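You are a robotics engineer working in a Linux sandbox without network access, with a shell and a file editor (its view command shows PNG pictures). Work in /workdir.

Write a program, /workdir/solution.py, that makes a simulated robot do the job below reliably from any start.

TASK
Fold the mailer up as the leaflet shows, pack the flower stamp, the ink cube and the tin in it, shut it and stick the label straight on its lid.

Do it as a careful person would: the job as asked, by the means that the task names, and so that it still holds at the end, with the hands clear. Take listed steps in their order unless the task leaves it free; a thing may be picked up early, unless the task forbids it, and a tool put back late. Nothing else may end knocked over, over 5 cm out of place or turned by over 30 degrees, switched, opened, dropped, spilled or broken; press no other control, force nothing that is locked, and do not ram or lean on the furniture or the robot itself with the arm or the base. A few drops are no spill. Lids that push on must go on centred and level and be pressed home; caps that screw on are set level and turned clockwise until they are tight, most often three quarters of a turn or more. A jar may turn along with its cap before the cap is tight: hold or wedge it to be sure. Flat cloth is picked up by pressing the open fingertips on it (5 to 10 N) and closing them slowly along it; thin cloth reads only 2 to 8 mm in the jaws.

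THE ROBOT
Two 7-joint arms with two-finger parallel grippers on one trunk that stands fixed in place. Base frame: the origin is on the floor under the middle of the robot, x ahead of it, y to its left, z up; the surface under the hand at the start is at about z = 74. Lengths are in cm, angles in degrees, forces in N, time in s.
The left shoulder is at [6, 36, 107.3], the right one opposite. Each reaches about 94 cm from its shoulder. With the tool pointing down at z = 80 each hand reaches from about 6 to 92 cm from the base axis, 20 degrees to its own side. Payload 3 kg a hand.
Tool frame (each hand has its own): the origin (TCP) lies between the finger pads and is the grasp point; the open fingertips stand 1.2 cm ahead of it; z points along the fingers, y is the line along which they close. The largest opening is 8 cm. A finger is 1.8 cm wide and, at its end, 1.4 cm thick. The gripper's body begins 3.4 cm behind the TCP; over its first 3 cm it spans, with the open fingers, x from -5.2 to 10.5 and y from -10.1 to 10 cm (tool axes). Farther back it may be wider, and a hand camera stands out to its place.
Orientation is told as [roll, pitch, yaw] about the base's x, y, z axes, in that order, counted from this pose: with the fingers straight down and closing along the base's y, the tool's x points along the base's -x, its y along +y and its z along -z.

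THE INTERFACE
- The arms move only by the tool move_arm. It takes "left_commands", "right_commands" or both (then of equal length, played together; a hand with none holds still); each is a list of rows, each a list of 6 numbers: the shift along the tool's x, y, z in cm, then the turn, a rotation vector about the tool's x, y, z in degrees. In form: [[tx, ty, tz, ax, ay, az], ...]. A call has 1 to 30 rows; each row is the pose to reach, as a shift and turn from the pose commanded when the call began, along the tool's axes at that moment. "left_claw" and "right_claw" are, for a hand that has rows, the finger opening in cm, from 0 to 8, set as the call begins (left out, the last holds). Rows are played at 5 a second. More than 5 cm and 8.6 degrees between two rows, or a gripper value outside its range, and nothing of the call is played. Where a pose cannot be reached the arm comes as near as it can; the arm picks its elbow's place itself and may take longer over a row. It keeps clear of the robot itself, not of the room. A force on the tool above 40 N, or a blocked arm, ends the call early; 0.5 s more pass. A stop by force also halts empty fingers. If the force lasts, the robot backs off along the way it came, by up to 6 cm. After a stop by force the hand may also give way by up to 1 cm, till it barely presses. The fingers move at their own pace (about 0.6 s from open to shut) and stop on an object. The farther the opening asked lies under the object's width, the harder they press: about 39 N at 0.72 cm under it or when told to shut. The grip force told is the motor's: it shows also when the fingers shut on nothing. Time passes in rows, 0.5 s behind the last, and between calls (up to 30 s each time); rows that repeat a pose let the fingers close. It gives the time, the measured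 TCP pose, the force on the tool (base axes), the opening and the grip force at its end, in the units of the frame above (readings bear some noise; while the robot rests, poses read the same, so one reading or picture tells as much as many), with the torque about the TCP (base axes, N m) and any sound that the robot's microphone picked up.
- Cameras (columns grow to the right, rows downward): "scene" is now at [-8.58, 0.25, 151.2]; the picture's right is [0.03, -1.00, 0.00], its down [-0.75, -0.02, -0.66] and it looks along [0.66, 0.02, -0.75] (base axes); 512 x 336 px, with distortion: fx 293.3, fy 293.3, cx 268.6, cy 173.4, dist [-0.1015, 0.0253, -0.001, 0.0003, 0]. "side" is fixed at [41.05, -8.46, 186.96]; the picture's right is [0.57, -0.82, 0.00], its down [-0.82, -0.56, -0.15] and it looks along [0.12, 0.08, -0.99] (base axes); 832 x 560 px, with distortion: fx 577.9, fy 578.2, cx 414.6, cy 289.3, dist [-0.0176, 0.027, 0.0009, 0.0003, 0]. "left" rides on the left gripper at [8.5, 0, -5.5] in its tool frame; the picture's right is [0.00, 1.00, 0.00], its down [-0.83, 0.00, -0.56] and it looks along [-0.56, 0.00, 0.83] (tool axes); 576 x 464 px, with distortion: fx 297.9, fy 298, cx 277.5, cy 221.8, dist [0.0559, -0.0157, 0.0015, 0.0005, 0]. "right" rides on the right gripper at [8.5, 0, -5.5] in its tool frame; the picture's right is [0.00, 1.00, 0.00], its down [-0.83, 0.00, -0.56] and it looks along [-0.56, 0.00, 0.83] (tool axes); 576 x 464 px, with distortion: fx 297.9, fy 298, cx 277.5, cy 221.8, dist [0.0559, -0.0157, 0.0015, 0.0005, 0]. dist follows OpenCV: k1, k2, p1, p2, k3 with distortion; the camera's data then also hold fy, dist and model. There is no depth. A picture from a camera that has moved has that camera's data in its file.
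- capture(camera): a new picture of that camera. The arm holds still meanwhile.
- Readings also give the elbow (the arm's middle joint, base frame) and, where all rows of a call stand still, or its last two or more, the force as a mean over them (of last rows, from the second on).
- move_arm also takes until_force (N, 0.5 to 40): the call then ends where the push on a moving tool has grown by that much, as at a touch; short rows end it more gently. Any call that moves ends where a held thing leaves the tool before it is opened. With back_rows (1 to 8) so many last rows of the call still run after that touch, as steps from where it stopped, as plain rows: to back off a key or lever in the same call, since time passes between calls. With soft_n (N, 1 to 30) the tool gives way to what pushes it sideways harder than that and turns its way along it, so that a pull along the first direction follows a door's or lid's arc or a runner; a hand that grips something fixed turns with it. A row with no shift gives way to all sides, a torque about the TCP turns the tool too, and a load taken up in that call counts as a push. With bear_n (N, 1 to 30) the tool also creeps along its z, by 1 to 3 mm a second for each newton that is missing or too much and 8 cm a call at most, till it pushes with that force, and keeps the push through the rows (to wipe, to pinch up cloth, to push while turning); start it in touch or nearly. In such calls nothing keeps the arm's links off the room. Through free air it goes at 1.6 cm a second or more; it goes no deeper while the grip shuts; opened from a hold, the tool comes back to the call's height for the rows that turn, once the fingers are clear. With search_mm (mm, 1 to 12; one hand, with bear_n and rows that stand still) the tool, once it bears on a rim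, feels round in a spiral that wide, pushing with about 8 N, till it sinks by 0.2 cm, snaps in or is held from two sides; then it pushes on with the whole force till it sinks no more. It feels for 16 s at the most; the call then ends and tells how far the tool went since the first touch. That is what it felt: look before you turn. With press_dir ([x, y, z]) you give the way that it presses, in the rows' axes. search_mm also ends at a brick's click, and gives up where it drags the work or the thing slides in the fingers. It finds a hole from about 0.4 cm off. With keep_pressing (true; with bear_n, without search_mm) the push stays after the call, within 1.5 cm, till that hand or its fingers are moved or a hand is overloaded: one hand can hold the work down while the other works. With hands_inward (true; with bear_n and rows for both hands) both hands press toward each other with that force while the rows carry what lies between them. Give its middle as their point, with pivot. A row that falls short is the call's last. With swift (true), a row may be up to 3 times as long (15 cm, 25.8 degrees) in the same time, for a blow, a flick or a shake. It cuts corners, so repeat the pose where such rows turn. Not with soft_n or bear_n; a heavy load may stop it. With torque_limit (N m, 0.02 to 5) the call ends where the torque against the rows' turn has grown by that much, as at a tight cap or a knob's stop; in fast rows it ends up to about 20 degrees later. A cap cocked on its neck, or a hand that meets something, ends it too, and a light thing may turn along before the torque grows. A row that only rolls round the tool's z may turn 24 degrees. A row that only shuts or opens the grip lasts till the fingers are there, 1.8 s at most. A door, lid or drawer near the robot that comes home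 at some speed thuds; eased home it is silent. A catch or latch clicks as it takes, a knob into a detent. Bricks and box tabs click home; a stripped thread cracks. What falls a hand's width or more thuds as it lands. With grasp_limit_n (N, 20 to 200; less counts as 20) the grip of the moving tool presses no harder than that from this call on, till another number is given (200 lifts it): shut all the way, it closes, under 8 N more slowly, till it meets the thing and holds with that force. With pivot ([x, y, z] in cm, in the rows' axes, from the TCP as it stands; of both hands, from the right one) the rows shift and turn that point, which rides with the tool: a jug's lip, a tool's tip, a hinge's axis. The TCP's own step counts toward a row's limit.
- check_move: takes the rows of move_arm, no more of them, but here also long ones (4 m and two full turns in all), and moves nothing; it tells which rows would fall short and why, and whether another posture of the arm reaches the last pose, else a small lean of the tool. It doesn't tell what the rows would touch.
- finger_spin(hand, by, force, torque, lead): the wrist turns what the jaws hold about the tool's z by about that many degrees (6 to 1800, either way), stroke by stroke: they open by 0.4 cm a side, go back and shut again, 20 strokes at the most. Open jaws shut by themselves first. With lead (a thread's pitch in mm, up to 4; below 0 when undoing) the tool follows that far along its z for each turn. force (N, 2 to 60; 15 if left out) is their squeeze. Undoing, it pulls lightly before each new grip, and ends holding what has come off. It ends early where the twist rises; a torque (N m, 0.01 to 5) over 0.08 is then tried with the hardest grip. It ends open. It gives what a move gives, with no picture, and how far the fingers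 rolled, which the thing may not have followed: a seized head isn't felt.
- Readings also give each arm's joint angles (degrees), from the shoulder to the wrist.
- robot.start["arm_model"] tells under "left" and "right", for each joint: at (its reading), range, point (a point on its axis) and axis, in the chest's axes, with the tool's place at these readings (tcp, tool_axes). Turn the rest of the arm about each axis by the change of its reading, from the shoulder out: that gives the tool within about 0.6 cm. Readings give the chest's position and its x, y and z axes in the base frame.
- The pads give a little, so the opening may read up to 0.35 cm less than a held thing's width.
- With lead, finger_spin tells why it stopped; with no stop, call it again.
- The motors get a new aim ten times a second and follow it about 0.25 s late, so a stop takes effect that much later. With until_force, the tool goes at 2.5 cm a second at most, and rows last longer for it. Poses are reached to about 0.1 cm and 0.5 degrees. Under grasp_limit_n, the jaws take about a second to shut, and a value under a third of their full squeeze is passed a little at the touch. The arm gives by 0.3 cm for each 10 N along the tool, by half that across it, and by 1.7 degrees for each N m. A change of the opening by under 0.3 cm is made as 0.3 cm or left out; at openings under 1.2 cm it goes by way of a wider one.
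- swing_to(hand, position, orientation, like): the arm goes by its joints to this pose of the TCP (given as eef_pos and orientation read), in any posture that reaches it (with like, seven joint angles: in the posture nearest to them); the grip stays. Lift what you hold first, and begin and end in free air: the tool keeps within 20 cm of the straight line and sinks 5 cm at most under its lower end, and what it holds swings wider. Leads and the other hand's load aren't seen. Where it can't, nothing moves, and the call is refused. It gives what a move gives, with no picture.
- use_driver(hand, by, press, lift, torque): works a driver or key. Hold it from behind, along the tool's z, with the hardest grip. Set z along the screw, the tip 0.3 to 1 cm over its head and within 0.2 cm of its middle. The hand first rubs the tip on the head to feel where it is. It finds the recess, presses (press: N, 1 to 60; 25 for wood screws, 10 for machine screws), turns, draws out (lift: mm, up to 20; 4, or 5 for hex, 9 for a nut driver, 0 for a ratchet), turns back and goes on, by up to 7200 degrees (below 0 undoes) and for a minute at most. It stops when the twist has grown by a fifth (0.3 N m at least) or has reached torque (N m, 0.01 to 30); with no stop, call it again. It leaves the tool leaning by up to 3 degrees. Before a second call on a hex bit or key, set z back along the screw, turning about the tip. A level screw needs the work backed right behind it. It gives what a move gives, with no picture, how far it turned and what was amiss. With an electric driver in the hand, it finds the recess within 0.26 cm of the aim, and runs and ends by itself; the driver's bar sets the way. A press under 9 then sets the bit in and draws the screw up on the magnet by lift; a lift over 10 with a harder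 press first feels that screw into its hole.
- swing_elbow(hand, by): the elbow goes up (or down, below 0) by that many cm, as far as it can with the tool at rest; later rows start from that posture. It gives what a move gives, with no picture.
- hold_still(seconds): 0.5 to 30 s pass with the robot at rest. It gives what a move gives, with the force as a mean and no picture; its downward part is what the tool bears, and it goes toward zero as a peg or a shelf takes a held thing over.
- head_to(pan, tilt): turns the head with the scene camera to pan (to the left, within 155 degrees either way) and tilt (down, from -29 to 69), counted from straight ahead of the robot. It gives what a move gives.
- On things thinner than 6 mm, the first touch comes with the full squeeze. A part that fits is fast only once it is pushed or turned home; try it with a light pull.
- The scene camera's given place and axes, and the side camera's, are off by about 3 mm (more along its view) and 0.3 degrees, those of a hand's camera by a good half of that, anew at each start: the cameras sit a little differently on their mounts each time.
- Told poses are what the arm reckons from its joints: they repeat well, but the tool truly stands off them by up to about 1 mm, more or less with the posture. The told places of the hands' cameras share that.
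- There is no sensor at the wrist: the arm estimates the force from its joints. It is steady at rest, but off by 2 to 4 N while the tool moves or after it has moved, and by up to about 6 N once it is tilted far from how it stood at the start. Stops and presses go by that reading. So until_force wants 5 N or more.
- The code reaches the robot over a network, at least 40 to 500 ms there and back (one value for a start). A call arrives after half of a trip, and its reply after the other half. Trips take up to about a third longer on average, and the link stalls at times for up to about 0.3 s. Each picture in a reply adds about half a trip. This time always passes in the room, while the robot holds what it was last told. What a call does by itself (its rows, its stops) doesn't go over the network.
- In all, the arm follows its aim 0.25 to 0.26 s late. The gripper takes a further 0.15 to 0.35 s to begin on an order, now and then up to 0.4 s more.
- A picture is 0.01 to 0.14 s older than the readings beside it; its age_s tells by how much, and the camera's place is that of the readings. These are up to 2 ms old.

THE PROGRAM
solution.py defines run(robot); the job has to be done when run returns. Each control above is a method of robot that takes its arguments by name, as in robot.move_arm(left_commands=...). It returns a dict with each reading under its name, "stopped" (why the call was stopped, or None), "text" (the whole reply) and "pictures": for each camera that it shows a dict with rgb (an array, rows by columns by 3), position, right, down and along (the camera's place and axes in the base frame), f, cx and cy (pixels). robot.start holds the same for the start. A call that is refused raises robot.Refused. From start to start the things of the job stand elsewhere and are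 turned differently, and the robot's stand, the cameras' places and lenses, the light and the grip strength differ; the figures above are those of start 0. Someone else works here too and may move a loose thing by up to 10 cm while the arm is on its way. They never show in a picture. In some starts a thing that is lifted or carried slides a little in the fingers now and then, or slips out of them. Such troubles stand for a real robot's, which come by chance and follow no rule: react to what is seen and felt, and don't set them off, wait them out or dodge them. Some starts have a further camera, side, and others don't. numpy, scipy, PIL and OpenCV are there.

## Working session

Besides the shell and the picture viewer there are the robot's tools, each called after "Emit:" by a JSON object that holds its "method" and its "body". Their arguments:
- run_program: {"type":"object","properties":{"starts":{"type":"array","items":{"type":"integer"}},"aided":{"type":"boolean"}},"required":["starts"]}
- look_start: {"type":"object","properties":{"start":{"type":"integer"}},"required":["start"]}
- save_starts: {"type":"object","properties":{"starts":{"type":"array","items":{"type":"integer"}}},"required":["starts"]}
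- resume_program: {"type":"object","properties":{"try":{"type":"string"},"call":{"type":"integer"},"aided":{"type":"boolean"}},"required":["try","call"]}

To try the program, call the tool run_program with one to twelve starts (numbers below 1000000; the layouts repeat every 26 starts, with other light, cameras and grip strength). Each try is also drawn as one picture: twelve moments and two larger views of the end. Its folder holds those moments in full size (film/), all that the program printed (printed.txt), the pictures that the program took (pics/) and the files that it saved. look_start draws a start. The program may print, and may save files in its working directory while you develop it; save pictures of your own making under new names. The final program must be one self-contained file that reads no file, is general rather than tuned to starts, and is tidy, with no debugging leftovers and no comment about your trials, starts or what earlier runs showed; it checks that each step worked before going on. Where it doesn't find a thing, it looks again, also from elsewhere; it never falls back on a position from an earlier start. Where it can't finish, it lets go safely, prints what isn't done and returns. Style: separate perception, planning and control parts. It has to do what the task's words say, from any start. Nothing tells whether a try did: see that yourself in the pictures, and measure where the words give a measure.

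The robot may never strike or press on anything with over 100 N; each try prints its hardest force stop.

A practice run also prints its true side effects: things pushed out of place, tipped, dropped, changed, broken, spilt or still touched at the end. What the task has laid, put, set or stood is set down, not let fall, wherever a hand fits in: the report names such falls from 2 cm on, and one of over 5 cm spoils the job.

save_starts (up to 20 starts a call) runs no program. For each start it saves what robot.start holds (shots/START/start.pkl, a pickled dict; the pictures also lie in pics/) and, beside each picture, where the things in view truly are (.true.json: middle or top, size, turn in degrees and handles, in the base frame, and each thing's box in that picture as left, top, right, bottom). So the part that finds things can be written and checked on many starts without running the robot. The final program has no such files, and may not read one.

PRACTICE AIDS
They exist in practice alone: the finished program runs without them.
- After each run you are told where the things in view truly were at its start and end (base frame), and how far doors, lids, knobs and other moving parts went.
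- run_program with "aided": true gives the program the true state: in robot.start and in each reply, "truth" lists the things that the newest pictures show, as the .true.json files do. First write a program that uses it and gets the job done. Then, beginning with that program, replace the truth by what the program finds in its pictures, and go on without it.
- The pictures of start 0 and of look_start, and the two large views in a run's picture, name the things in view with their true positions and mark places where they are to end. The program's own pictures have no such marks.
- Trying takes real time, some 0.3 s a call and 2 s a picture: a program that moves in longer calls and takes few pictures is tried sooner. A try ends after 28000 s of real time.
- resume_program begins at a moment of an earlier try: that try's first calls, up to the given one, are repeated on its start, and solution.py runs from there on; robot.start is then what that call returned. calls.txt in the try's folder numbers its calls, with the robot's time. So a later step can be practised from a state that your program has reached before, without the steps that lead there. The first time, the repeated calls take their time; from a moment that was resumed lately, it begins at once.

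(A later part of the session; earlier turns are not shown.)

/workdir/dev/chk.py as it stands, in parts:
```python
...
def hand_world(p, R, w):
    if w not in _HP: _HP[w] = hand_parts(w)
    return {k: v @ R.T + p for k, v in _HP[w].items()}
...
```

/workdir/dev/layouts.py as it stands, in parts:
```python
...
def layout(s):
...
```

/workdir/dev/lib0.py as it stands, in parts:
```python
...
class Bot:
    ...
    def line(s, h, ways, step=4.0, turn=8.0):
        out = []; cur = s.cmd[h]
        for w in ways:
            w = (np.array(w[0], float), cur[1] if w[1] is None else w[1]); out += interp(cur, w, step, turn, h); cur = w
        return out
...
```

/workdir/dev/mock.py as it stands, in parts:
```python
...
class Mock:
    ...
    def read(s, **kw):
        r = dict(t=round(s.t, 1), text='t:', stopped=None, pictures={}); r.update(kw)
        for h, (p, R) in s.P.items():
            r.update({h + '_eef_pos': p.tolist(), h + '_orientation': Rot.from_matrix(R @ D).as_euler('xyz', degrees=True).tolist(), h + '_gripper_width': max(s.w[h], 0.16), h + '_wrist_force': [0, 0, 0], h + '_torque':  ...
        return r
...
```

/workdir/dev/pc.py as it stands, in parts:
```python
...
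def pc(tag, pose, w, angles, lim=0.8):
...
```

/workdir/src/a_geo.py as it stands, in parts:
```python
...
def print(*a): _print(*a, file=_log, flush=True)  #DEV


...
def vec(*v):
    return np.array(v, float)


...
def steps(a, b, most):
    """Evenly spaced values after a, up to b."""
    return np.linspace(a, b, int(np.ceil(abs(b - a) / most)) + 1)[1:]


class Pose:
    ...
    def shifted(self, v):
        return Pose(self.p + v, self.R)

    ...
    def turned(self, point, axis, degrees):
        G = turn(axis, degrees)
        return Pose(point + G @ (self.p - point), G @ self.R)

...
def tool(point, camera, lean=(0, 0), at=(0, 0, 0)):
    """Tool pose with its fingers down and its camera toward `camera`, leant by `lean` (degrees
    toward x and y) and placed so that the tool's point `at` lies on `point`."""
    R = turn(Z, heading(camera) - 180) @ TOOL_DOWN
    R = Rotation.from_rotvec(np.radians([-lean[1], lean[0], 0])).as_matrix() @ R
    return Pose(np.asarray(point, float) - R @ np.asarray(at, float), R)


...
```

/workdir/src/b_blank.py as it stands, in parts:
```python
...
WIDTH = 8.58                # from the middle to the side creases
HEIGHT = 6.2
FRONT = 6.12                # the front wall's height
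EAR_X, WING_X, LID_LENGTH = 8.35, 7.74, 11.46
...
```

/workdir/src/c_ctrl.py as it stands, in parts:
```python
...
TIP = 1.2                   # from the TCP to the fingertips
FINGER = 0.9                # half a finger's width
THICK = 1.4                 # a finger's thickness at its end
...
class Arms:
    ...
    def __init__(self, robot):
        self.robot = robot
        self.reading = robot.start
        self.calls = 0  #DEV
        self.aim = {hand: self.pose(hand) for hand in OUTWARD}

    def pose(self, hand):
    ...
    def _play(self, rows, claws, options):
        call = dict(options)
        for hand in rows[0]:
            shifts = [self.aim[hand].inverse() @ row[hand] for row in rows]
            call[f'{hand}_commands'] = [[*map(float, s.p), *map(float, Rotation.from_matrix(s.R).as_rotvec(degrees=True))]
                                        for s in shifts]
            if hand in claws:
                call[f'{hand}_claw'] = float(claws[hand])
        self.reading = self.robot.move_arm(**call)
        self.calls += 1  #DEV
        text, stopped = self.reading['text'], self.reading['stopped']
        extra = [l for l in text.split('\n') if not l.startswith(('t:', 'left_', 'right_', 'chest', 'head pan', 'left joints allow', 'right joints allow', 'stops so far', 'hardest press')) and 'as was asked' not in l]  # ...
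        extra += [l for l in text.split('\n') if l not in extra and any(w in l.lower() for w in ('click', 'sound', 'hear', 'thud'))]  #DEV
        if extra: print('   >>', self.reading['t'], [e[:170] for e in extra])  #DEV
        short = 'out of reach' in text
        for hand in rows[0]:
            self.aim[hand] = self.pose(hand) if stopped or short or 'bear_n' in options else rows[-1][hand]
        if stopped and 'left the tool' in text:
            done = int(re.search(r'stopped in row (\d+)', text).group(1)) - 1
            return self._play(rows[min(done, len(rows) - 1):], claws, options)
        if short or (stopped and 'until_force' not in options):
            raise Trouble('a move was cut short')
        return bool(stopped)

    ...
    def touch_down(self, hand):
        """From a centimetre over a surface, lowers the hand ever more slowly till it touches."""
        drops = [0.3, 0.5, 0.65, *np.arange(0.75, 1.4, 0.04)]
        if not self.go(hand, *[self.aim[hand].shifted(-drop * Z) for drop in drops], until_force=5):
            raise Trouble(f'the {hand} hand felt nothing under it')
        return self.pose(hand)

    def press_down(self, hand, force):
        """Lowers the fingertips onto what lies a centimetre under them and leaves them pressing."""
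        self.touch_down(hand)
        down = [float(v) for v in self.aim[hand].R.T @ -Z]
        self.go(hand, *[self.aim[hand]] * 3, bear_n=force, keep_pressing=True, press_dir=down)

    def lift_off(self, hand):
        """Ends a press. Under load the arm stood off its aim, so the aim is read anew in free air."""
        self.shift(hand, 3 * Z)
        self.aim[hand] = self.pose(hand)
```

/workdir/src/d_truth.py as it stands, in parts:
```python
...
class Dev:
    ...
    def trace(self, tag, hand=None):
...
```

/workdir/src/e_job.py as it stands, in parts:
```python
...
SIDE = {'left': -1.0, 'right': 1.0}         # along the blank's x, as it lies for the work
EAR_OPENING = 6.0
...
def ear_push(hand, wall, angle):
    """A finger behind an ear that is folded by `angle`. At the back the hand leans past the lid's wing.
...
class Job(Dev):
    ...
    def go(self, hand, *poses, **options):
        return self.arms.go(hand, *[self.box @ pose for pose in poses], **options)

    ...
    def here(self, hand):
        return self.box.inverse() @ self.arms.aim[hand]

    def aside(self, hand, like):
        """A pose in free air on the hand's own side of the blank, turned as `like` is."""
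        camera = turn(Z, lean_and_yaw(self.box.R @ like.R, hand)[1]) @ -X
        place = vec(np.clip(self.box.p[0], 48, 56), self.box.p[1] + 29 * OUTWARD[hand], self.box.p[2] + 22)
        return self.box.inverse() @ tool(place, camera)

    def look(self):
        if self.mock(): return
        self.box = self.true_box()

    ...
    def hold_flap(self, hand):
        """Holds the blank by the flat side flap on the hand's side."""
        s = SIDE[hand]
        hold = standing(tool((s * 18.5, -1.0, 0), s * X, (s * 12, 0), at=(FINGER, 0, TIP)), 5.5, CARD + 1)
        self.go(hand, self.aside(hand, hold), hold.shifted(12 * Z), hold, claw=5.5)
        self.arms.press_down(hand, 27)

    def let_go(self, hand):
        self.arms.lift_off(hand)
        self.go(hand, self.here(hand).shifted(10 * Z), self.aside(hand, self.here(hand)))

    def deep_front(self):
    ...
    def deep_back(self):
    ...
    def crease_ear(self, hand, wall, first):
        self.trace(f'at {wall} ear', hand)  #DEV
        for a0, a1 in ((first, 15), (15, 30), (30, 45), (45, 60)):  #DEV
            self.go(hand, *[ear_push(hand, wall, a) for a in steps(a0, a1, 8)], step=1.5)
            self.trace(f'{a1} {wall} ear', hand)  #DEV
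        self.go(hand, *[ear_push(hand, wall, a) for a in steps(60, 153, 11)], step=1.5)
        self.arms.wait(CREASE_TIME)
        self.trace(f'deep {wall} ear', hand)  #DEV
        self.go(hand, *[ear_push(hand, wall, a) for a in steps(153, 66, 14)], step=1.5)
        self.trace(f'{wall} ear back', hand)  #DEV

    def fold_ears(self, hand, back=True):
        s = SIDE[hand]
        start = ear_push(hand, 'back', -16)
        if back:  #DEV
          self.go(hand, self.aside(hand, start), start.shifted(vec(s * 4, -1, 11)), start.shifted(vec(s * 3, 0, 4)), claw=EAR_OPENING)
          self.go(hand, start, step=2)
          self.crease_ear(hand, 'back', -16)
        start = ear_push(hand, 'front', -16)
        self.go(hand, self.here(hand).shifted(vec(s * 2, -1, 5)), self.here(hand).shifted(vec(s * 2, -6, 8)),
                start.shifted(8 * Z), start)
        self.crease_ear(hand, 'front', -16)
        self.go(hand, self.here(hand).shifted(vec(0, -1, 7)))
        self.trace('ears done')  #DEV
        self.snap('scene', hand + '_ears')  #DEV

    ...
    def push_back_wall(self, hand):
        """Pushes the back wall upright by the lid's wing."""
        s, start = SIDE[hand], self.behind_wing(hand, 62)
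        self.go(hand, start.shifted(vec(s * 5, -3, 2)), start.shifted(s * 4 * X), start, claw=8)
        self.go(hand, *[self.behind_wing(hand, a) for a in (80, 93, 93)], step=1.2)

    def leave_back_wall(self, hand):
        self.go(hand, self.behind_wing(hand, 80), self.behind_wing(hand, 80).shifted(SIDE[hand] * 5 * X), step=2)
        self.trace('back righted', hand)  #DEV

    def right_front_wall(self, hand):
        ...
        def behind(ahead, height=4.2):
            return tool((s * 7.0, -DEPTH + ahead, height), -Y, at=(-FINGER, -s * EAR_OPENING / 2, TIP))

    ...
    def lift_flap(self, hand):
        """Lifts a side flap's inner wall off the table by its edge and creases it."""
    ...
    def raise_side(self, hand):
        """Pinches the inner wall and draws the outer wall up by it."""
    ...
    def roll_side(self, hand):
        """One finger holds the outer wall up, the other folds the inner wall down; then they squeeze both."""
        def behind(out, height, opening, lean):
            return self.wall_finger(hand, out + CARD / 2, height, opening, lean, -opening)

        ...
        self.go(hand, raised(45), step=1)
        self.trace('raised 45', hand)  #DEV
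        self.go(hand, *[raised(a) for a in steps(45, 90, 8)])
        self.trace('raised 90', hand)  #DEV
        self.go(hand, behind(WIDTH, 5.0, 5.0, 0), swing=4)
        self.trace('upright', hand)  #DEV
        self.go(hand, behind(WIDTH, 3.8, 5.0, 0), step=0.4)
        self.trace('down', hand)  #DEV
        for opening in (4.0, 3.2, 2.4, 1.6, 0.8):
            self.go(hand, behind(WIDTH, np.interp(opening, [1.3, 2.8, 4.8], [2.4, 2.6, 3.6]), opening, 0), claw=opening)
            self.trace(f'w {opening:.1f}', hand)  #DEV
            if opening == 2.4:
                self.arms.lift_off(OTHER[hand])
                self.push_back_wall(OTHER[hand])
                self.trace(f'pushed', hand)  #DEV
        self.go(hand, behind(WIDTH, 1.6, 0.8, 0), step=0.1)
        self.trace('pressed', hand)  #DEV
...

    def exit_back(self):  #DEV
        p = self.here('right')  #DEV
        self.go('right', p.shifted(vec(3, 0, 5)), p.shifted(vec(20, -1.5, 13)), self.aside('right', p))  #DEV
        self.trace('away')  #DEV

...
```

```bash
cd /workdir && cat dev/mock.py dev/runmock.py dev/chk.py dev/pc.py dev/layouts.py dev/cam.py L; cat tmp/t1.py
```

```text
"""kinematic stand-in for the robot: reach, arm against arm, hands against the room"""
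import sys, os, numpy as np
sys.path.insert(0, '/workdir/dev')
from layouts import layout
from chk import Kin, hand_world, _S, cKDTree, Rot, poly_dist
import pickle
D = np.diag([-1., 1, -1])
def boxdist(P, t, top):
    a = np.radians(t['yaw']); q = (P[:, :2] - t['centre'][:2]) @ np.array([[np.cos(a), -np.sin(a)], [np.sin(a), np.cos(a)]])
    d = np.column_stack([np.abs(q) - np.array(t['size'][:2]) / 2, P[:, 2] - top])
    return np.linalg.norm(np.maximum(d, 0), axis=1) + np.minimum(d.max(1), 0)
class Mock:
    class Refused(Exception): pass
    def __init__(s, n):
        s.start = pickle.load(open(f'/workdir/shots/{n}/start.pkl', 'rb')); s.T = layout(n); s.t = 0; s.tag = ''; s.worst = {}; s.panels = None
        s.K = {h: Kin(s.start['arm_model'][h]) for h in ('left', 'right')}; s.q = {h: s.K[h].at.copy() for h in s.K}
        s.P = {h: (np.array(s.start[h + '_eef_pos']), Rot.from_euler('xyz', s.start[h + '_orientation'], degrees=True).as_matrix() @ D) for h in s.K}
        s.w = {h: 8.0 for h in s.K}; s.cache = {}
    def note(s, what, v):
        k = (s.tag, what); s.worst[k] = min(s.worst.get(k, 1e9), v)
    def read(s, **kw):
        r = dict(t=round(s.t, 1), text='t:', stopped=None, pictures={}); r.update(kw)
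        for h, (p, R) in s.P.items():
            r.update({h + '_eef_pos': p.tolist(), h + '_orientation': Rot.from_matrix(R @ D).as_euler('xyz', degrees=True).tolist(), h + '_gripper_width': max(s.w[h], 0.16), h + '_wrist_force': [0, 0, 0], h + '_torque': [0, 0, 0], h + '_finger_force': 25, h + '_joint angles': s.q[h].tolist()})
        return r
    def check(s, moved):
        for h in s.K:
            if h in moved or h not in s.cache:
                s.q[h], e = s.K[h].ik(*s.P[h], s.q[h], it=14)
                s.note(h[0] + '.reach', -e + 3 if e > 0.3 else 9); m = np.minimum(s.q[h] - s.K[h].rng[:, 0], s.K[h].rng[:, 1] - s.q[h]); s.note(f'{h[0]}.j{m.argmin() + 1}', m.min() / 2)
                parts = hand_world(*s.P[h], round(s.w[h] * 2) / 2); A = np.vstack([v[::3] for v in parts.values()]); S = s.K[h].spheres(s.q[h]); s.cache[h] = (A, S, cKDTree(A))
                B = np.vstack([v for k, v in parts.items() if k != 'finger']); s.note(h[0] + '.table', B[:, 2].min() - 74 + 1); s.note(h[0] + '.tip', (parts['finger'][:, 2].min() - 74) * 10 + 3)
                for n, top in (('label feeder', 81.6), ('project board', 76.7)):
                    if n in s.T: s.note(h[0] + '.' + n.split()[1], min(boxdist(A, s.T[n], top).min(), (boxdist(S[:, :3], s.T[n], top) - S[:, 3]).min()))
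        (A, S, TA), (B, U, TB) = s.cache['left'], s.cache['right']
        s.note('arms', min((np.linalg.norm(S[:, None, :3] - U[None, :, :3], axis=2) - S[:, None, 3] - U[None, :, 3]).min(), (TA.query(U[:, :3])[0] - U[:, 3]).min(), (TB.query(S[:, :3])[0] - S[:, 3]).min()))
        s.note('hands', TA.query(B, distance_upper_bound=4)[0].min() + 1)
    def move_arm(s, until_force=None, **kw):
        rows = {h: kw[h + '_commands'] for h in s.K if h + '_commands' in kw}; P0 = dict(s.P)
        for h in rows: s.w[h] = kw.get(h + '_claw', s.w[h])
        for k in range(len(next(iter(rows.values())))):
            for h in rows:
                r = np.array(rows[h][k]); p, R = P0[h]; new = (p + R @ r[:3], R @ Rot.from_rotvec(r[3:], degrees=True).as_matrix())
                assert np.linalg.norm(new[0] - s.P[h][0]) <= 5 and np.degrees(Rot.from_matrix(new[1].T @ s.P[h][1]).magnitude()) <= 8.6, (s.tag, 'row too long')
                s.P[h] = new; low = hand_world(*new, round(s.w[h] * 2) / 2)['finger'][:, 2].min()
                if until_force and low < 74.05:
                    s.P[h] = (new[0] + [0, 0, 74.05 - low], new[1]); s.check(rows); s.t += 1
                    return s.read(stopped='touch', text='t: as was asked')
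            s.t += 0.2; s.check(rows)
        s.t += 0.7
        return s.read(stopped='touch', text='t: as was asked') if until_force else s.read()
    def hold_still(s, seconds): s.t += seconds + 0.2; return s.read()
    def summary(s, lim=2.0):
        return '; '.join(f'{t}:{w} {v:.1f}' for (t, w), v in s.worst.items() if v < lim)
import sys, os; sys.path.insert(0, '/workdir/dev'); os.chdir('/workdir/tmp')
from mock import Mock
from multiprocessing import Pool
def one(n):
    g = {}; exec(open('/workdir/solution.py').read().replace("open('log.txt', 'w')", "__import__('sys').stdout"), g)
    m = Mock(n); g['run'](m); return f"{n} ({m.T['mailer']['yaw']:.0f}) t={m.t:.0f} " + m.summary(float(os.environ.get('LIM', 2)))
if __name__ == '__main__':
    for r in Pool(2).imap(one, [int(a) for a in sys.argv[1:]] or range(26)): print(r)
"""offline checker: hand / arm geometry against the mailer"""
import itertools, pickle, os
import numpy as np, cv2
from scipy.spatial.transform import Rotation as Rot
from scipy.spatial import cKDTree
def _boxpts(x, y, z, d=0.4):
    g = [np.linspace(a, b, max(2, int(abs(b - a) / d) + 2)) for a, b in (x, y, z)]
    P = np.array(np.meshgrid(*g, indexing='ij')).reshape(3, -1).T
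    on = np.zeros(len(P), bool)
    for k, (a, b) in enumerate((x, y, z)): on |= (P[:, k] == a) | (P[:, k] == b)
    return P[on]
def hand_parts(w):
    F = []
    for s in (1, -1):
        p = _boxpts((-.9, .9), (0, 1), (-3.4, 1.2), 0.2); p[:, 1] *= np.interp(p[:, 2], [-3.4, -2.2, -0.3, 1.2], [2.6, 2.6, 1.5, 1.4]); p[:, 0] *= np.interp(p[:, 2], [-3.4, -0.3, 1.2], [1.17, 1.0, 1.0]); p[:, 1] = s * (p[:, 1] + w / 2); F.append(p)
    B = _boxpts((-1, 1), (-10.1, 10.1), (-10.5, -3.4), 0.2); B[:, 0] *= np.interp(abs(B[:, 1]), [0, 3, 10.1], [3.15, 3.1, 2.1]) * np.interp(B[:, 2], [-7, -3.4], [1, 0.7])
    C = _boxpts((-1.1, 1.1), (-1.8, 1.8), (-1.1, 1.1)) @ Rot.from_euler('y', -34, degrees=True).as_matrix().T + [9.3, 0, -6.7]
    C = np.vstack([C, np.linspace([3, 0, -9.6], [8.5, 0, -7.3], 10)])
    a = np.linspace(0, 6.28, 40); FL = np.array([[4.5 * np.cos(t), 4.5 * np.sin(t), z] for t in a for z in np.arange(-26, -10.5, 0.7)])
    return dict(finger=np.vstack(F), body=B[::3], block=_boxpts((-5.2, -3), (-2.2, 2.2), (-7.9, -3.8)), cam=C, flange=FL, plug=_boxpts((-1, 1), (-10, -4), (-12.6, -10.5)))
_HP = {}
def hand_world(p, R, w):
    if w not in _HP: _HP[w] = hand_parts(w)
    return {k: v @ R.T + p for k, v in _HP[w].items()}
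def poly_dist(P, poly):
    o = poly[0]; n = np.cross(poly[1] - o, poly[-1] - o); n /= np.linalg.norm(n); u = (poly[1] - o) / np.linalg.norm(poly[1] - o); v = np.cross(n, u)
    q = np.column_stack([(P - o) @ u, (P - o) @ v]); h = (P - o) @ n; V = np.column_stack([(poly - o) @ u, (poly - o) @ v])
    d = np.full(len(P), 1e9); inside = np.zeros(len(P), bool)
    for a, b in zip(V, np.roll(V, -1, 0)):
        t = np.clip((q - a) @ (b - a) / ((b - a) @ (b - a)), 0, 1); d = np.minimum(d, np.linalg.norm(q - a - t[:, None] * (b - a), axis=1))
        with np.errstate(all='ignore'): inside ^= ((a[1] > q[:, 1]) != (b[1] > q[:, 1])) & (q[:, 0] < (b[0] - a[0]) * (q[:, 1] - a[1]) / (b[1] - a[1]) + a[0])
    d[inside] = 0
    return np.hypot(d, h).min() - 0.075
class Kin:
    def __init__(s, m):
        s.at = np.array(m['at']); s.rng = np.array(m['range']); s.pt = np.array(m['point']) + [0, 0, 107.3]; s.ax = np.array(m['axis']); s.ax /= np.linalg.norm(s.ax, axis=1)[:, None]
        s.side = -np.sign(s.pt[0][1]) * np.sign(s.ax[5][1]); s.tcp = np.array(m['tcp']) + [0, 0, 107.3]; s.R = np.array(m['tool_axes']).T
    def fk(s, q):
        R = np.eye(3); t = np.zeros(3); pts = []; axs = []
        for p, a, d in zip(s.pt, s.ax, np.radians(q - s.at)):
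            pts.append(R @ p + t); axs.append(R @ a)
            K = np.array([[0, -a[2], a[1]], [a[2], 0, -a[0]], [-a[1], a[0], 0]]); r = np.eye(3) + np.sin(d) * K + (1 - np.cos(d)) * K @ K
            t = R @ (p - r @ p) + t; R = R @ r
        return R @ s.tcp + t, R @ s.R, np.array(pts), np.array(axs)
    def ik(s, p, R, q, it=60):
        q = np.array(q, float); mid = np.array([0, 0, 0, 110, 0, 70, -45.]); wt = np.array([.3, .3, 1, .3, .5, .5, .05])
        for i in range(it):
            p0, R0_, pts, axs = s.fk(q)
            e = np.r_[p - p0, 30 * Rot.from_matrix(R @ R0_.T).as_rotvec()]
            J = np.vstack([np.cross(axs, p0 - pts).T, 30 * axs.T]); Ji = J.T @ np.linalg.inv(J @ J.T + 2 * np.eye(6))
            n = np.linalg.norm(e); dq = Ji @ (e * min(1, 8 / (n + 1e-9)))
            if i < it - 8: dq += (np.eye(7) - Ji @ J) @ (np.radians(mid - q) * wt * 0.3)
            q = np.clip(q + np.degrees(dq), s.rng[:, 0], s.rng[:, 1])
        return q, n
    def spheres(s, q):
        p, R, pts, axs = s.fk(q); top = p - R[:, 2] * 20.7
        seg = [(pts[1], pts[2], 7), (pts[2], pts[3], 7), (pts[3], pts[4], 6.5), (pts[4], top, 5.5), (pts[4], pts[4] + axs[5] * s.side * 8, 5), (pts[4] + axs[5] * s.side * 8, pts[4] + axs[5] * s.side * 8 + (pts[3] - pts[4]) * 0.4, 3.5)]
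        return np.vstack([np.column_stack([np.linspace(a, b, 12), np.full(12, r)]) for a, b, r in seg])
_S = pickle.load(open('/workdir/shots/4/start.pkl', 'rb'))
KIN = {h: Kin(_S['arm_model'][h]) for h in ('left', 'right')}
MA = np.array([[0, 1., 0], [-1, 0, 0], [0, 0, 1]])
def report(tag, hands, polys, centres=((40, 0), (56, -8)), lim=1.0, Q={}):
    """hands: {side: (p, R, w)} in the mailer frame"""
    out = []; H = {h: hand_world(*v) for h, v in hands.items()}
    for h, parts in H.items():
        for k, P in parts.items():
            if P[:, 2].min() < lim: out.append(f'{h[0]}.{k}|table {P[:, 2].min():.2f}')
            for n, poly in polys.items():
                d = poly_dist(P, poly)
                if d < lim and not (k == 'finger' and d > 0.4): out.append(f'{h[0]}.{k}|{n} {d:.2f}')
    A = {h: np.vstack(list(p.values())) for h, p in H.items()}
    if len(A) == 2: out.append(f"hands {cKDTree(A['left']).query(A['right'])[0].min():.1f}")
    for c in centres:
        c = np.array([*c, 74.]); S = {}; txt = []
        for h, (p, R, w) in hands.items():
            key = (h, tuple(c)); q, e = KIN[h].ik(c + MA @ p, MA @ R, Q.get(key, KIN[h].at)); 
            if e < 0.3: Q[key] = q
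            m = np.minimum(q - KIN[h].rng[:, 0], KIN[h].rng[:, 1] - q)
            if e > 0.3 or m.min() < 8: txt.append(f'{h[0]}:err{e:.1f} j{m.argmin() + 1}={q[m.argmin()]:.0f}')
            sp = KIN[h].spheres(q); sp[:, :3] = (sp[:, :3] - c) @ MA; S[h] = sp
            for n in ('lid', 'tuck', 'Lw', 'Rw'):
                if n in polys:
                    d = min(poly_dist(x[None, :3], polys[n]) - x[3] for x in sp[24:])
                    if d < 2: txt.append(f'{h[0]}arm|{n} {d:.1f}')
        if len(S) == 2:
            d = (np.linalg.norm(S['left'][:, None, :3] - S['right'][None, :, :3], axis=2) - S['left'][:, None, 3] - S['right'][None, :, 3]).min()
            for a, b in (('left', 'right'), ('right', 'left')): d = min(d, (cKDTree(A[a]).query(S[b][:, :3])[0] - S[b][:, 3]).min())
            txt.append(f'arms {d:.1f}')
        out.append('[' + ' '.join(txt) + ']')
    print(tag, ' '.join(out))
"""clearance of planned poses against the panels"""
import sys; sys.path.insert(0,'/workdir/dev')
import os; os.chdir('/workdir/tmp')
exec(open('/workdir/solution.py').read().replace("open('log.txt', 'w')", "sys.stdout"))
from chk import hand_world, poly_dist
def pc(tag, pose, w, angles, lim=0.8):
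    out=[]
    for k,P in hand_world(pose.p,pose.R,w).items():
        if P[:,2].min()<lim: out.append(f'{k}|table {P[:,2].min():.1f}')
        for n,poly in panel_outlines(angles).items():
            d=poly_dist(P,poly)
            if d<(lim if k!='finger' else 0.3): out.append(f'{k}|{n} {d:.1f}')
    print(tag, pose.p.round(1), '; '.join(out))
import json,glob,numpy as np,pickle
def layout(s):
    T={}
    for f in glob.glob(f'/workdir/shots/{s}/pics/*.true.json'):
        for t in json.load(open(f))['things']: T[t['name']]=t
    if 'label feeder' not in T and 'label' in T:
        l=T['label']; a=np.radians(l['yaw']+90); T['label feeder']=dict(centre=[l['centre'][0]+4.25*np.cos(a),l['centre'][1]+4.25*np.sin(a),77.75],yaw=l['yaw'],size=[12,11.8,7.5])
    if 'project board' not in T and 'ink cube' in T and 'tin' in T:
        T['project board']=dict(centre=[*T['ink cube']['centre'][:2],74.45],yaw=T['tin']['yaw'],size=[10,25,0.9])
    return T
import numpy as np, cv2
class Cam:
    def __init__(s, pic):
        s.rgb = pic['rgb']; s.p = np.array(pic['position'], float)
        M = np.column_stack([pic['right'], pic['down'], pic['along']]).astype(float)
        U, _, Vt = np.linalg.svd(M); s.R = U @ Vt
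        s.K = np.array([[pic['f'], 0, pic['cx']], [0, pic.get('fy', pic['f']), pic['cy']], [0, 0, 1.0]])
        s.d = np.array(pic.get('dist', np.zeros(5)), float)
    def project(s, P):
        P = np.asarray(P, float); q = (P - s.p) @ s.R
        z = np.maximum(q[..., 2], 1e-3); x = q[..., 0] / z; y = q[..., 1] / z
        r2 = x * x + y * y; k1, k2, p1, p2, k3 = s.d
        g = 1 + r2 * (k1 + r2 * (k2 + r2 * k3))
        u = x * g + 2 * p1 * x * y + p2 * (r2 + 2 * x * x); v = y * g + p1 * (r2 + 2 * y * y) + 2 * p2 * x * y
        uv = np.stack([s.K[0, 0] * u + s.K[0, 2], s.K[1, 1] * v + s.K[1, 2]], -1)
        uv[(r2 > 2.2) | (q[..., 2] < 0.1)] = -1e4
        return uv
    def rays(s, uv):
        n = cv2.undistortPoints(np.asarray(uv, float).reshape(-1, 1, 2), s.K, s.d).reshape(-1, 2)
        return np.column_stack([n, np.ones(len(n))]) @ s.R.T
    def on_z(s, uv, z):
        d = s.rays(uv); return s.p + d * ((z - s.p[2]) / d[:, 2])[:, None]
    def ortho(s, origin, ex, ey, xr, yr, res):
        xs = np.arange(xr[0], xr[1], res); ys = np.arange(yr[1], yr[0], -res)
        P = np.asarray(origin, float) + xs[None, :, None] * np.asarray(ex, float) + ys[:, None, None] * np.asarray(ey, float)
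        uv = s.project(P).astype(np.float32)
        return cv2.remap(s.rgb, uv[..., 0], uv[..., 1], cv2.INTER_CUBIC)
#!/bin/bash
# show log of the latest run
d=$(ls -d /workdir/runs/* | tail -${1:-1} | head -1); echo $d $(date +%T); cat $d/log.txt | cut -c1-${2:-200}
exec(open('/workdir/dev/pc.py').read())
for hand in ('left','right'):
  s=SIDE[hand]
  for B,a in ((72,62),(80,80),(92,94)):
    point = on_panel({'back': a}, f'{hand} wing', s * 11.8, 19.5, -CARD / 2)
    p=tool(point, s * X, (s * 35, 0), at=(0, -s * 4.0, TIP))
    print(point, (p@vec(0,4,1.2)), (p@vec(0,-4,1.2)))
    pc(f'{B}', p,8,{'front':85,'back':B,hand+' back ear':88},1.5)
  p=tool((s * 7.0, -DEPTH, 4.2), -Y, at=(-FINGER, -s * EAR_OPENING / 2, TIP)); pc('front',p,6,{'front':88,'back':83},1.5)
```

View /workdir/tmp/leaf.png

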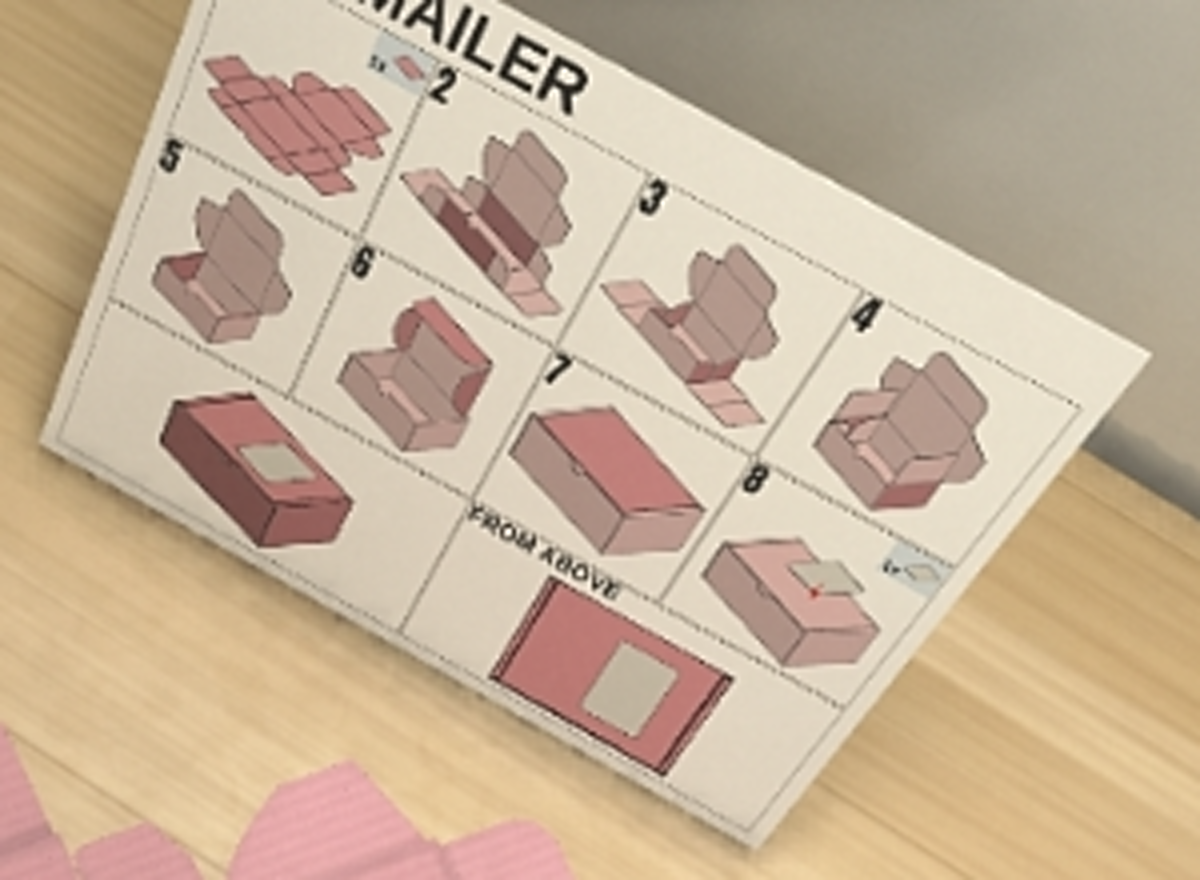

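View /workdir/start0/pics/000_scene.png

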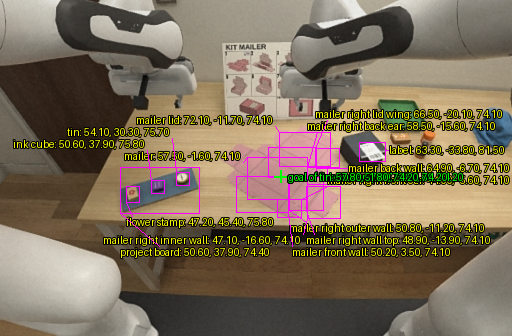

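```bash
cd /workdir && cat tmp/tab.py | head -40; python3 - <<'E'
import sys; sys.path.insert(0,'dev')
from layouts import *
for s in range(26):
    T=layout(s)
    f=lambda n: (f"{T[n]['centre'][0]:.0f},{T[n]['centre'][1]:.0f}/{T[n]['yaw']:.0f}" if n in T else '-')
    def corners(t):
        a=np.radians(t['yaw']); R=np.array([[np.cos(a),-np.sin(a)],[np.sin(a),np.cos(a)]])
        return np.array([R@(np.array(t['size'][:2])/2*[i,j])+t['centre'][:2] for i in(-1,1) for j in(-1,1)])
    cf=corners(T['label feeder']) if 'label feeder' in T else None; cb=corners(T['project board']) if 'project board' in T else None
    print(s,'M',f('mailer'),'B',f('project board'),'F',f('label feeder'),'| feeder xmin %.0f ymax %.0f'%(cf[:,0].min(),cf[:,1].max()) if cf is not None else '', '| board ymin %.0f x %.0f..%.0f'%(cb[:,1].min(),cb[:,0].min(),cb[:,0].max()) if cb is not None else '', [n for n in T if not n.startswith('mailer') and n not in('project board','label feeder','label','tin','ink cube','flower stamp')])
E
```

```text
import sys; sys.path.insert(0,'dev')
from cam import *; import pickle, json, glob
ims=[]
for s in range(26):
    d=pickle.load(open(f'shots/{s}/start.pkl','rb'))
    c=Cam(d['pictures']['side']); c2=Cam(d['pictures']['scene'])
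    ex=np.array([0,-1,0]); ey=np.array([1,0,0])
    im=c2.ortho([0,0,74],ex,ey,(-75,75),(15,105),0.4)[...,::-1].copy()
    for x in range(20,101,20):
        for y in range(-60,61,20): cv2.circle(im,(int((-y+75)/0.4),int((105-x)/0.4)),2,(255,0,0),-1)
    cv2.putText(im,str(s),(5,20),0,0.7,(0,255,255),2)
    ims.append(im)
while len(ims)%4: ims.append(ims[0]*0)
cv2.imwrite('tmp/a.png',np.vstack([np.hstack(ims[i:i+4]) for i in range(0,len(ims),4)]))
0 M 58,-2/-125 B 51,38/25 F 67,-32/-69 | feeder xmin 60 ymax -25 | board ymin 24 x 41..60 []
1 M 61,-3/-19 B 60,42/34 F 64,-28/-90 | feeder xmin 58 ymax -22 | board ymin 29 x 49..71 []
2 M 51,3/-80 B 53,35/116 F 66,-32/-73 | feeder xmin 58 ymax -25 | board ymin 25 x 39..66 []
3 M 60,-8/-177 B 54,21/47 F 64,-48/-90 | feeder xmin 58 ymax -42 | board ymin 9 x 42..67 []
4 M 55,-10/-95 B 59,27/152 F 67,-39/-98 | feeder xmin 60 ymax -32 | board ymin 14 x 49..69 []
5 M 55,-21/-13 B 55,19/-115 F 64,-48/-66 | feeder xmin 56 ymax -40 | board ymin 9 x 42..69 []
6 M 50,0/-91 B 57,40/-142 F 67,-25/-63 | feeder xmin 59 ymax -17 | board ymin 27 x 46..69 []
7 M 41,0/-105 B 48,36/42 F 52,-32/-107 | feeder xmin 44 ymax -24 | board ymin 24 x 36..60 []
8 M 50,-3/-72 B 49,24/95 F 62,-38/-94 | feeder xmin 56 ymax -31 | board ymin 18 x 36..62 []
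9 M 43,8/-64 B 44,32/-77 F 57,-28/-84 | feeder xmin 51 ymax -22 | board ymin 25 x 30..57 []
10 M 55,5/-77 B 64,37/-91 F 70,-28/-113 | feeder xmin 62 ymax -20 | board ymin 32 x 51..77 []
11 M 44,-7/-127 B 61,20/106 F 58,-48/-68 | feeder xmin 50 ymax -40 | board ymin 11 x 48..74 []
12 M 50,4/138 B 60,28/60 F 57,-33/-59 | feeder xmin 49 ymax -24 | board ymin 17 x 47..74 []
13 M 45,12/-105 B 46,43/77 F 58,-23/-111 | feeder xmin 50 ymax -15 | board ymin 35 x 33..59 []
14 M 45,-5/-59 B 47,29/110 F 55,-38/-110 | feeder xmin 48 ymax -30 | board ymin 20 x 34..60 []
15 M 51,-3/-69 B 70,32/-31 F 69,-33/-74 | feeder xmin 62 ymax -25 | board ymin 19 x 60..81 []
16 M 41,7/-102 B 44,43/-12 F 49,-24/-67 | feeder xmin 41 ymax -16 | board ymin 29 x 36..51 []
17 M 56,12/-147 B 66,42/132 F 69,-27/-105 | feeder xmin 62 ymax -20 | board ymin 30 x 54..79 []
18 M 48,5/-96 B 57,34/123 F 63,-27/-71 | feeder xmin 56 ymax -19 | board ymin 23 x 44..70 []
19 M 41,-3/-81 B 40,28/-109 F 49,-35/-74 | feeder xmin 42 ymax -27 | board ymin 19 x 26..53 []
20 M 44,-1/-26 B 51,38/127 F 59,-32/-114 | feeder xmin 51 ymax -24 | board ymin 26 x 38..64 ['leaflet']
21 M 50,-4/-116 B 64,29/-84 F 60,-33/-108 | feeder xmin 53 ymax -25 | board ymin 22 x 51..77 []
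22 M 56,-1/-118 B 56,22/86 F 76,-38/-57 | feeder xmin 67 ymax -29 | board ymin 16 x 43..69 []
23 M 40,1/-90 B 43,42/-163 F 53,-23/-106 | feeder xmin 46 ymax -16 | board ymin 28 x 35..52 []
24 M 54,-13/-32 B 44,22/-179 F 61,-42/-120 | feeder xmin 53 ymax -34 | board ymin 10 x 38..49 []
25 M 50,-4/-84 B 52,33/-62 F 60,-38/-76 | feeder xmin 52 ymax -30 | board ymin 23 x 39..66 []
```

```bash
cd /workdir && python3 - <<'E'
import re
p='src/c_ctrl.py'; s=open(p).read()
s=s.replace("""        self.calls = 0  #DEV
        self.aim""","""        self.calls = 0  #DEV
        self.clicks = 0
        self.aim""")
s=s.replace("""        short = 'out of reach' in text
""","""        self.clicks += sum(line.count('click') for line in text.splitlines() if line.startswith('heard'))
        short = 'out of reach' in text
""")
s=s.replace("""    def press_down(self, hand, force):
        \"\"\"Lowers the fingertips onto what lies a centimetre under them and leaves them pressing.\"\"\"
        self.touch_down(hand)
        down = [float(v) for v in self.aim[hand].R.T @ -Z]
        self.go(hand, *[self.aim[hand]] * 3, bear_n=force, keep_pressing=True, press_dir=down)
""","""    def bear(self, hand, force, rows, **options):
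        \"\"\"Pushes straight down with that force for so many rows.\"\"\"
        down = [float(v) for v in self.aim[hand].R.T @ -Z]
        self.go(hand, *[self.aim[hand]] * rows, bear_n=force, press_dir=down, **options)

    def press_down(self, hand, force):
        \"\"\"Lowers the fingertips onto what lies a centimetre under them and leaves them pressing.\"\"\"
        self.touch_down(hand)
        self.bear(hand, force, 3, keep_pressing=True)
""")
open(p,'w').write(s)
p='src/e_job.py'; s=open(p).read()
i=s.index("        for opening in (4.0, 3.2, 2.4, 1.6, 0.8):"); j=s.index("    def exit_back")
s=s[:i]+'''        for opening, height in ((4.0, 3.2), (3.2, 2.8), (2.4, 2.55), (1.6, 2.4), (0.9, 2.4)):
            self.go(hand, behind(WIDTH, height, opening, 0), claw=opening)
        self.trace('rolled', hand)  #DEV
        self.go(hand, behind(WIDTH, 1.85, 0.9, 0), step=0.1)
        self.latch_side(hand)

    def latch_side(self, hand):
        """With the double wall between the fingers, rocks the hand till the tabs drop into their slots."""
        arms, clicks = self.arms, self.arms.clicks
        arms.bear(hand, 20, 6)
        self.trace('pressed', hand)  #DEV
        for rock in (6, 8, 10):
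            arms.bear(hand, 12, 6)
            for degrees, swing in ((rock, 0.4), (-rock, 1.5)):
                pose = self.here(hand)
                self.go(hand, pose.turned(pose @ vec(0, 0, -PALM), Y, -SIDE[hand] * degrees), swing=swing, bear_n=12)
                self.trace(f'rocked {degrees}', hand)  #DEV
            arms.bear(hand, 12, 8, claw=0, grasp_limit_n=20)
            self.trace('squeezed', hand)  #DEV
            if arms.clicks - clicks >= 2:
                break
            arms.bear(hand, 12, 5, claw=0.9)
        self.go(hand, *[self.here(hand)] * 3, claw=3, grasp_limit_n=200)
        arms.lift_off(hand)
        self.go(hand, self.here(hand).shifted(6 * Z))
        self.trace('released', hand)  #DEV

    def hold_wall(self, hand):
        """Holds the box by pressing on the top of the finished side wall."""
        s = SIDE[hand]
        hold = tool((s * WIDTH, -2.5, SIDE_TOP + 1), s * X, (s * 42, 0), at=(0.1, 0, TIP))
        self.go(hand, hold.shifted(vec(s * 2, 0, 6)), hold, claw=0)
        self.arms.press_down(hand, 24)
        self.trace('wall held', hand)  #DEV

    def first_half(self):  #DEV
        self.hold_flap('left'); self.deep_front(); self.deep_back(); self.fold_ears('right'); self.go('right', self.aside('right', self.here('right'))); self.let_go('left')  #DEV

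    def side(self, hand):  #DEV
        self.lift_flap(hand); self.raise_side(hand); self.roll_side(hand)  #DEV

    def left_half(self):  #DEV
        self.hold_flap('right'); self.fold_ears('left'); self.push_back_wall('left'); self.leave_back_wall('left'); self.right_front_wall('left'); self.look(); self.side('left')  #DEV
'''
s=s.replace("""    def fold_ears(self, hand, back=True):
        s = SIDE[hand]
        start = ear_push(hand, 'back', -16)
        if back:  #DEV
          self.go(hand, self.aside(hand, start), start.shifted(vec(s * 4, -1, 11)), start.shifted(vec(s * 3, 0, 4)), claw=EAR_OPENING)
          self.go(hand, start, step=2)
          self.crease_ear(hand, 'back', -16)
""","""    def fold_ears(self, hand):
        s = SIDE[hand]
        start = ear_push(hand, 'back', -16)
        self.go(hand, self.aside(hand, start), start.shifted(vec(s * 4, -1, 11)), start.shifted(vec(s * 3, 0, 4)), claw=EAR_OPENING)
        self.go(hand, start, step=2)
        self.crease_ear(hand, 'back', -16)
""")
s=s.replace("""        for a0, a1 in ((first, 15), (15, 30), (30, 45), (45, 60)):  #DEV
            self.go(hand, *[ear_push(hand, wall, a) for a in steps(a0, a1, 8)], step=1.5)
            self.trace(f'{a1} {wall} ear', hand)  #DEV
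""","""        self.go(hand, *[ear_push(hand, wall, a) for a in steps(first, 60, 7)], step=1.5)
        self.trace(f'60 {wall} ear', hand)  #DEV
""")
open(p,'w').write(s)
p='src/c_ctrl.py'; s=open(p).read()
s=s.replace("FINGER = 0.9 ","PALM = 3.4                  # from the TCP back to the gripper's body\nFINGER = 0.9 ")
open(p,'w').write(s)
p='src/b_blank.py'; s=open(p).read()
s=s.replace("FRONT = 6.12 ","SIDE_TOP = 6.37             # the top of a finished side wall\nFRONT = 6.12 ")
open(p,'w').write(s)
E
cat > tmp/t1.py <<'E'
exec(open('/workdir/dev/pc.py').read())
A={'front':88,'back':86,'left outer':90,'left top':90,'left inner':90}
for h in('left','right'):
  for w in ('front','back'): A[f'{h} {w} ear']=88
s=-1
for lean in (30,36,42):
  hold = tool((s * WIDTH, -2.5, SIDE_TOP), s * X, (s * lean, 0), at=(0.1, 0, TIP)); pc(f'hold{lean}',hold,0,A,2)
  H=hand_world(hold.p,hold.R,0); print({k:(v.min(0).round(1),v.max(0).round(1)) for k,v in H.items()})
E
python3 tmp/t1.py; ./build lift_front place_blank first_half left_half "go('left', job.here('left').shifted(vec(-5,0,3)))" "hold_wall('left')" "let_go('right')" "side('right')"; OMP_NUM_THREADS=1 python3 dev/runmock.py 25 4 19
```

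```text
25 (-84) t=440 floor:l.table 2.0; placed:l.table 1.6; free:l.board 1.8; away:r.feeder -0.2; at back ear:r.feeder 1.7; ears done:r.feeder 1.6; front righted:l.board 1.9; edge 20.55 floor 0.08:l.board 2.0; 60:arms 0.9; 88:arms 0.9; wall held:r.feeder 0.7; edge 20.55 floor 0.03:r.feeder 0.9; free:r.feeder 1.2
4 (-95) t=445 floor:r.table 2.0; placed:l.table 1.6; free:l.board 1.3; ears done:l.board 0.5; at back ear:l.board 0.7; back righted:arms 1.2; front righted:l.board 1.4; edge 20.55 floor 0.08:l.board 2.0; 60:arms 0.8; 88:arms 0.8
19 (-81) t=440 floor:l.table 2.0; 40:r.feeder 1.3; placed:l.table 1.6; over:r.feeder 1.5; free:l.board -0.1; away:r.feeder -2.1; at back ear:r.feeder -1.9; ears done:r.feeder -2.4; ears done:l.board 0.3; at back ear:l.board 0.4; front righted:l.board -0.7; edge 20.55 floor 0.08:l.board 0.4; 60:arms 1.2; 88:arms 1.2; wall held:r.feeder -2.7; edge 20.55 floor 0.03:r.feeder -2.5; inner up:r.feeder 1.3; free:r.feeder -1.8; raised 45:r.feeder 1.2Traceback (most recent call last):
  File "/workdir/tmp/t1.py", line 7, in <module>
    hold = tool((s * WIDTH, -2.5, SIDE_TOP), s * X, (s * lean, 0), at=(0.1, 0, TIP)); pc(f'hold{lean}',hold,0,A,2)
                                  ^^^^^^^^
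NameError: name 'SIDE_TOP' is not defined
```

```bash
cd /workdir && python3 tmp/t1.py
```

```text
hold30 [-9.1 -2.5  7.5] finger|left outer 0.0; finger|left top 0.0; finger|left inner 0.2; finger|left front ear 0.3; body|lid 1.6; body|left wing -0.1
{'finger': (array([-11.7,  -5.1,   6. ]), array([-7.7,  0.1, 10.9])), 'body': (array([-17.1, -12.6,   9.3]), array([-8.9,  7.6, 18.1])), 'block': (array([-10.4,  -4.7,  12.3]), array([-6.5, -0.3, 16.9])), 'cam': (array([-22. ,  -4.3,   7.1]), array([-16.5,  -0.7,  14.3])), 'flange': (array([-26. ,  -7. ,  14.4]), array([-10.5,   2. ,  32.2])), 'plug': (array([-16.3, -12.5,  16.1]), array([-13.5,  -6.5,  18.9]))}
hold36 [-9.2 -2.5  7.4] finger|left outer -0.0; finger|left top -0.0; finger|left inner 0.3; finger|left front ear 0.3; body|left wing -0.1
{'finger': (array([-12.1,  -5.1,   5.9]), array([-7.8,  0.1, 10.8])), 'body': (array([-17.9, -12.6,   8.9]), array([-9.4,  7.6, 17.7])), 'block': (array([-11.4,  -4.7,  12.2]), array([-7.2, -0.3, 16.8])), 'cam': (array([-22.1,  -4.3,   5.9]), array([-17.3,  -0.7,  13.4])), 'flange': (array([-28.1,  -7. ,  13.3]), array([-11.8,   2. ,  31.1])), 'plug': (array([-17.4, -12.5,  15.3]), array([-14.6,  -6.5,  18.2]))}
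hold42 [-9.3 -2.5  7.3] finger|left outer -0.0; finger|left top -0.0; finger|left inner 0.3; finger|left front ear 0.3; body|left wing -0.1
{'finger': (array([-12.4,  -5.1,   5.8]), array([-7.8,  0.1, 10.6])), 'body': (array([-18.7, -12.6,   8.4]), array([-9.9,  7.6, 17.2])), 'block': (array([-12.4,  -4.7,  12.2]), array([-8. , -0.3, 16.7])), 'cam': (array([-22. ,  -4.3,   4.8]), array([-18. ,  -0.7,  12.5])), 'flange': (array([-30.1,  -7. ,  12.2]), array([-13.1,   2. ,  29.7])), 'plug': (array([-18.5, -12.5,  14.5]), array([-15.6,  -6.5,  17.4]))}
```

Emit:
{"method": "run_program", "body": {"starts": [25], "aided": true}}

```text
start 25: the program ran to its end; ended at 140 s after 51 calls; force stops 1, the hardest at 40 N; side effects: kit label feed is still touched; kit box left inner is still touched; picture: runs/047_start25/film.png
truly, at the start (base frame, cm): mailer middle [50.1, -3.6, 74.1], turned -84.0 degrees; flower stamp middle [59.6, 36.7, 75.8], turned -58.0 degrees; mailer inside top [50.5, -3.5, 74.2], turned -84.0 degrees; ink cube middle [52.3, 32.8, 75.8], turned -68.0 degrees; tin middle [44.9, 29.0, 75.7], turned -62.0 degrees; label middle [55.3, -38.5, 81.5], turned -76.0 degrees; mailer right back ear middle [60.1, -13.5, 74.1], turned to 0.0 degrees (shut 90.0, open 0.0); mailer right lid wing middle [69.0, -11.6, 74.1], turned to 0.0 degrees (shut 90.0, open 0.0); label feeder middle [59.5, -37.5, 77.7], turned -76.0 degrees; mailer right inner wall middle [52.1, -21.8, 74.1], turned to 0.0 degrees (shut 90.0, open 0.0); mailer right wall top middle [51.8, -18.5, 74.1], turned to 0.0 degrees (shut 90.0, open 0.0); mailer right outer wall middle [51.4, -15.2, 74.1], turned to -0.0 degrees (shut 90.0, open 0.0); mailer back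 wall middle [59.0, -2.6, 74.1], turned to -0.0 degrees (shut 90.0, open 0.0); mailer lid middle [67.8, -1.6, 74.1], turned to -0.0 degrees (shut 90.0, open 0.0); project board middle [52.3, 32.8, 74.4], turned -62.0 degrees; mailer left inner wall middle [48.1, 14.6, 74.1], turned to 0.0 degrees (shut 90.0, open 0.0)
truly, at the end (base frame, cm): mailer middle [50.3, -3.6, 74.1], turned -83.0 degrees; flower stamp middle [59.6, 36.7, 75.8], turned -58.0 degrees; mailer inside top [50.7, -3.6, 74.2], turned -83.0 degrees; ink cube middle [52.3, 32.8, 75.8], turned -68.0 degrees; tin middle [44.9, 29.0, 75.7], turned -62.0 degrees; label middle [55.3, -38.5, 81.5], turned -76.0 degrees; mailer left inner wall middle [48.2, 14.6, 74.1], turned to 0.5 degrees (shut 90.0, open 0.0); mailer left wall top middle [48.6, 11.3, 74.1], turned to -0.5 degrees (shut 90.0, open 0.0); mailer left outer wall middle [49.0, 8.0, 74.1], turned to 0.0 degrees (shut 90.0, open 0.0); mailer right wall top middle [52.0, -18.5, 74.1], turned to -0.0 degrees (shut 90.0, open 0.0); mailer right inner wall middle [52.4, -21.8, 74.1], turned to -0.0 degrees (shut 90.0, open 0.0); mailer right outer wall middle [51.7, -15.2, 74.1], turned to 0.0 degrees (shut 90.0, open 0.0); mailer right back ear middle [60.3, -13.5, 74.1], turned to 0.0 degrees (shut 90.0, open 0.0); mailer left front ear middle [40.3, 6.2, 74.3], turned to -0.0 degrees (shut 90.0, open 0.0); mailer left back ear middle [57.8, 8.3, 74.1], turned to 0.2 degrees (shut 90.0, open 0.0); mailer right front ear middle [42.9, -15.5, 74.3], turned to -0.0 degrees (shut 90.0, open 0.0)
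truly, parts that move: mailer right back ear turns from 90 (shut) to 0 (open) degrees: 0 at the start, 0 to 0 on the way, 0 at the end; mailer right lid wing turns from 90 (shut) to 0 (open) degrees: 0 at the start, 0 to 0 on the way, 0 at the end; mailer right inner wall turns from 90 (shut) to 0 (open) degrees: 0 at the start, 0 to 0 on the way, -0 at the end; mailer right wall top turns from 90 (shut) to 0 (open) degrees: 0 at the start, 0 to 0 on the way, -0 at the end; mailer right outer wall turns from 90 (shut) to 0 (open) degrees: -0 at the start, -0 to -0 on the way, 0 at the end; mailer back wall turns from 90 (shut) to 0 (open) degrees: -0 at the start, -0.1 to -0 on the way, -0 at the end; mailer lid turns from 90 (shut) to 0 (open) degrees: -0 at the start, -0 to 0.1 on the way, 0 at the end; mailer left inner wall turns from 90 (shut) to 0 (open) degrees: 0 at the start, 0 to 0.8 on the way, 0.5 at the end
```

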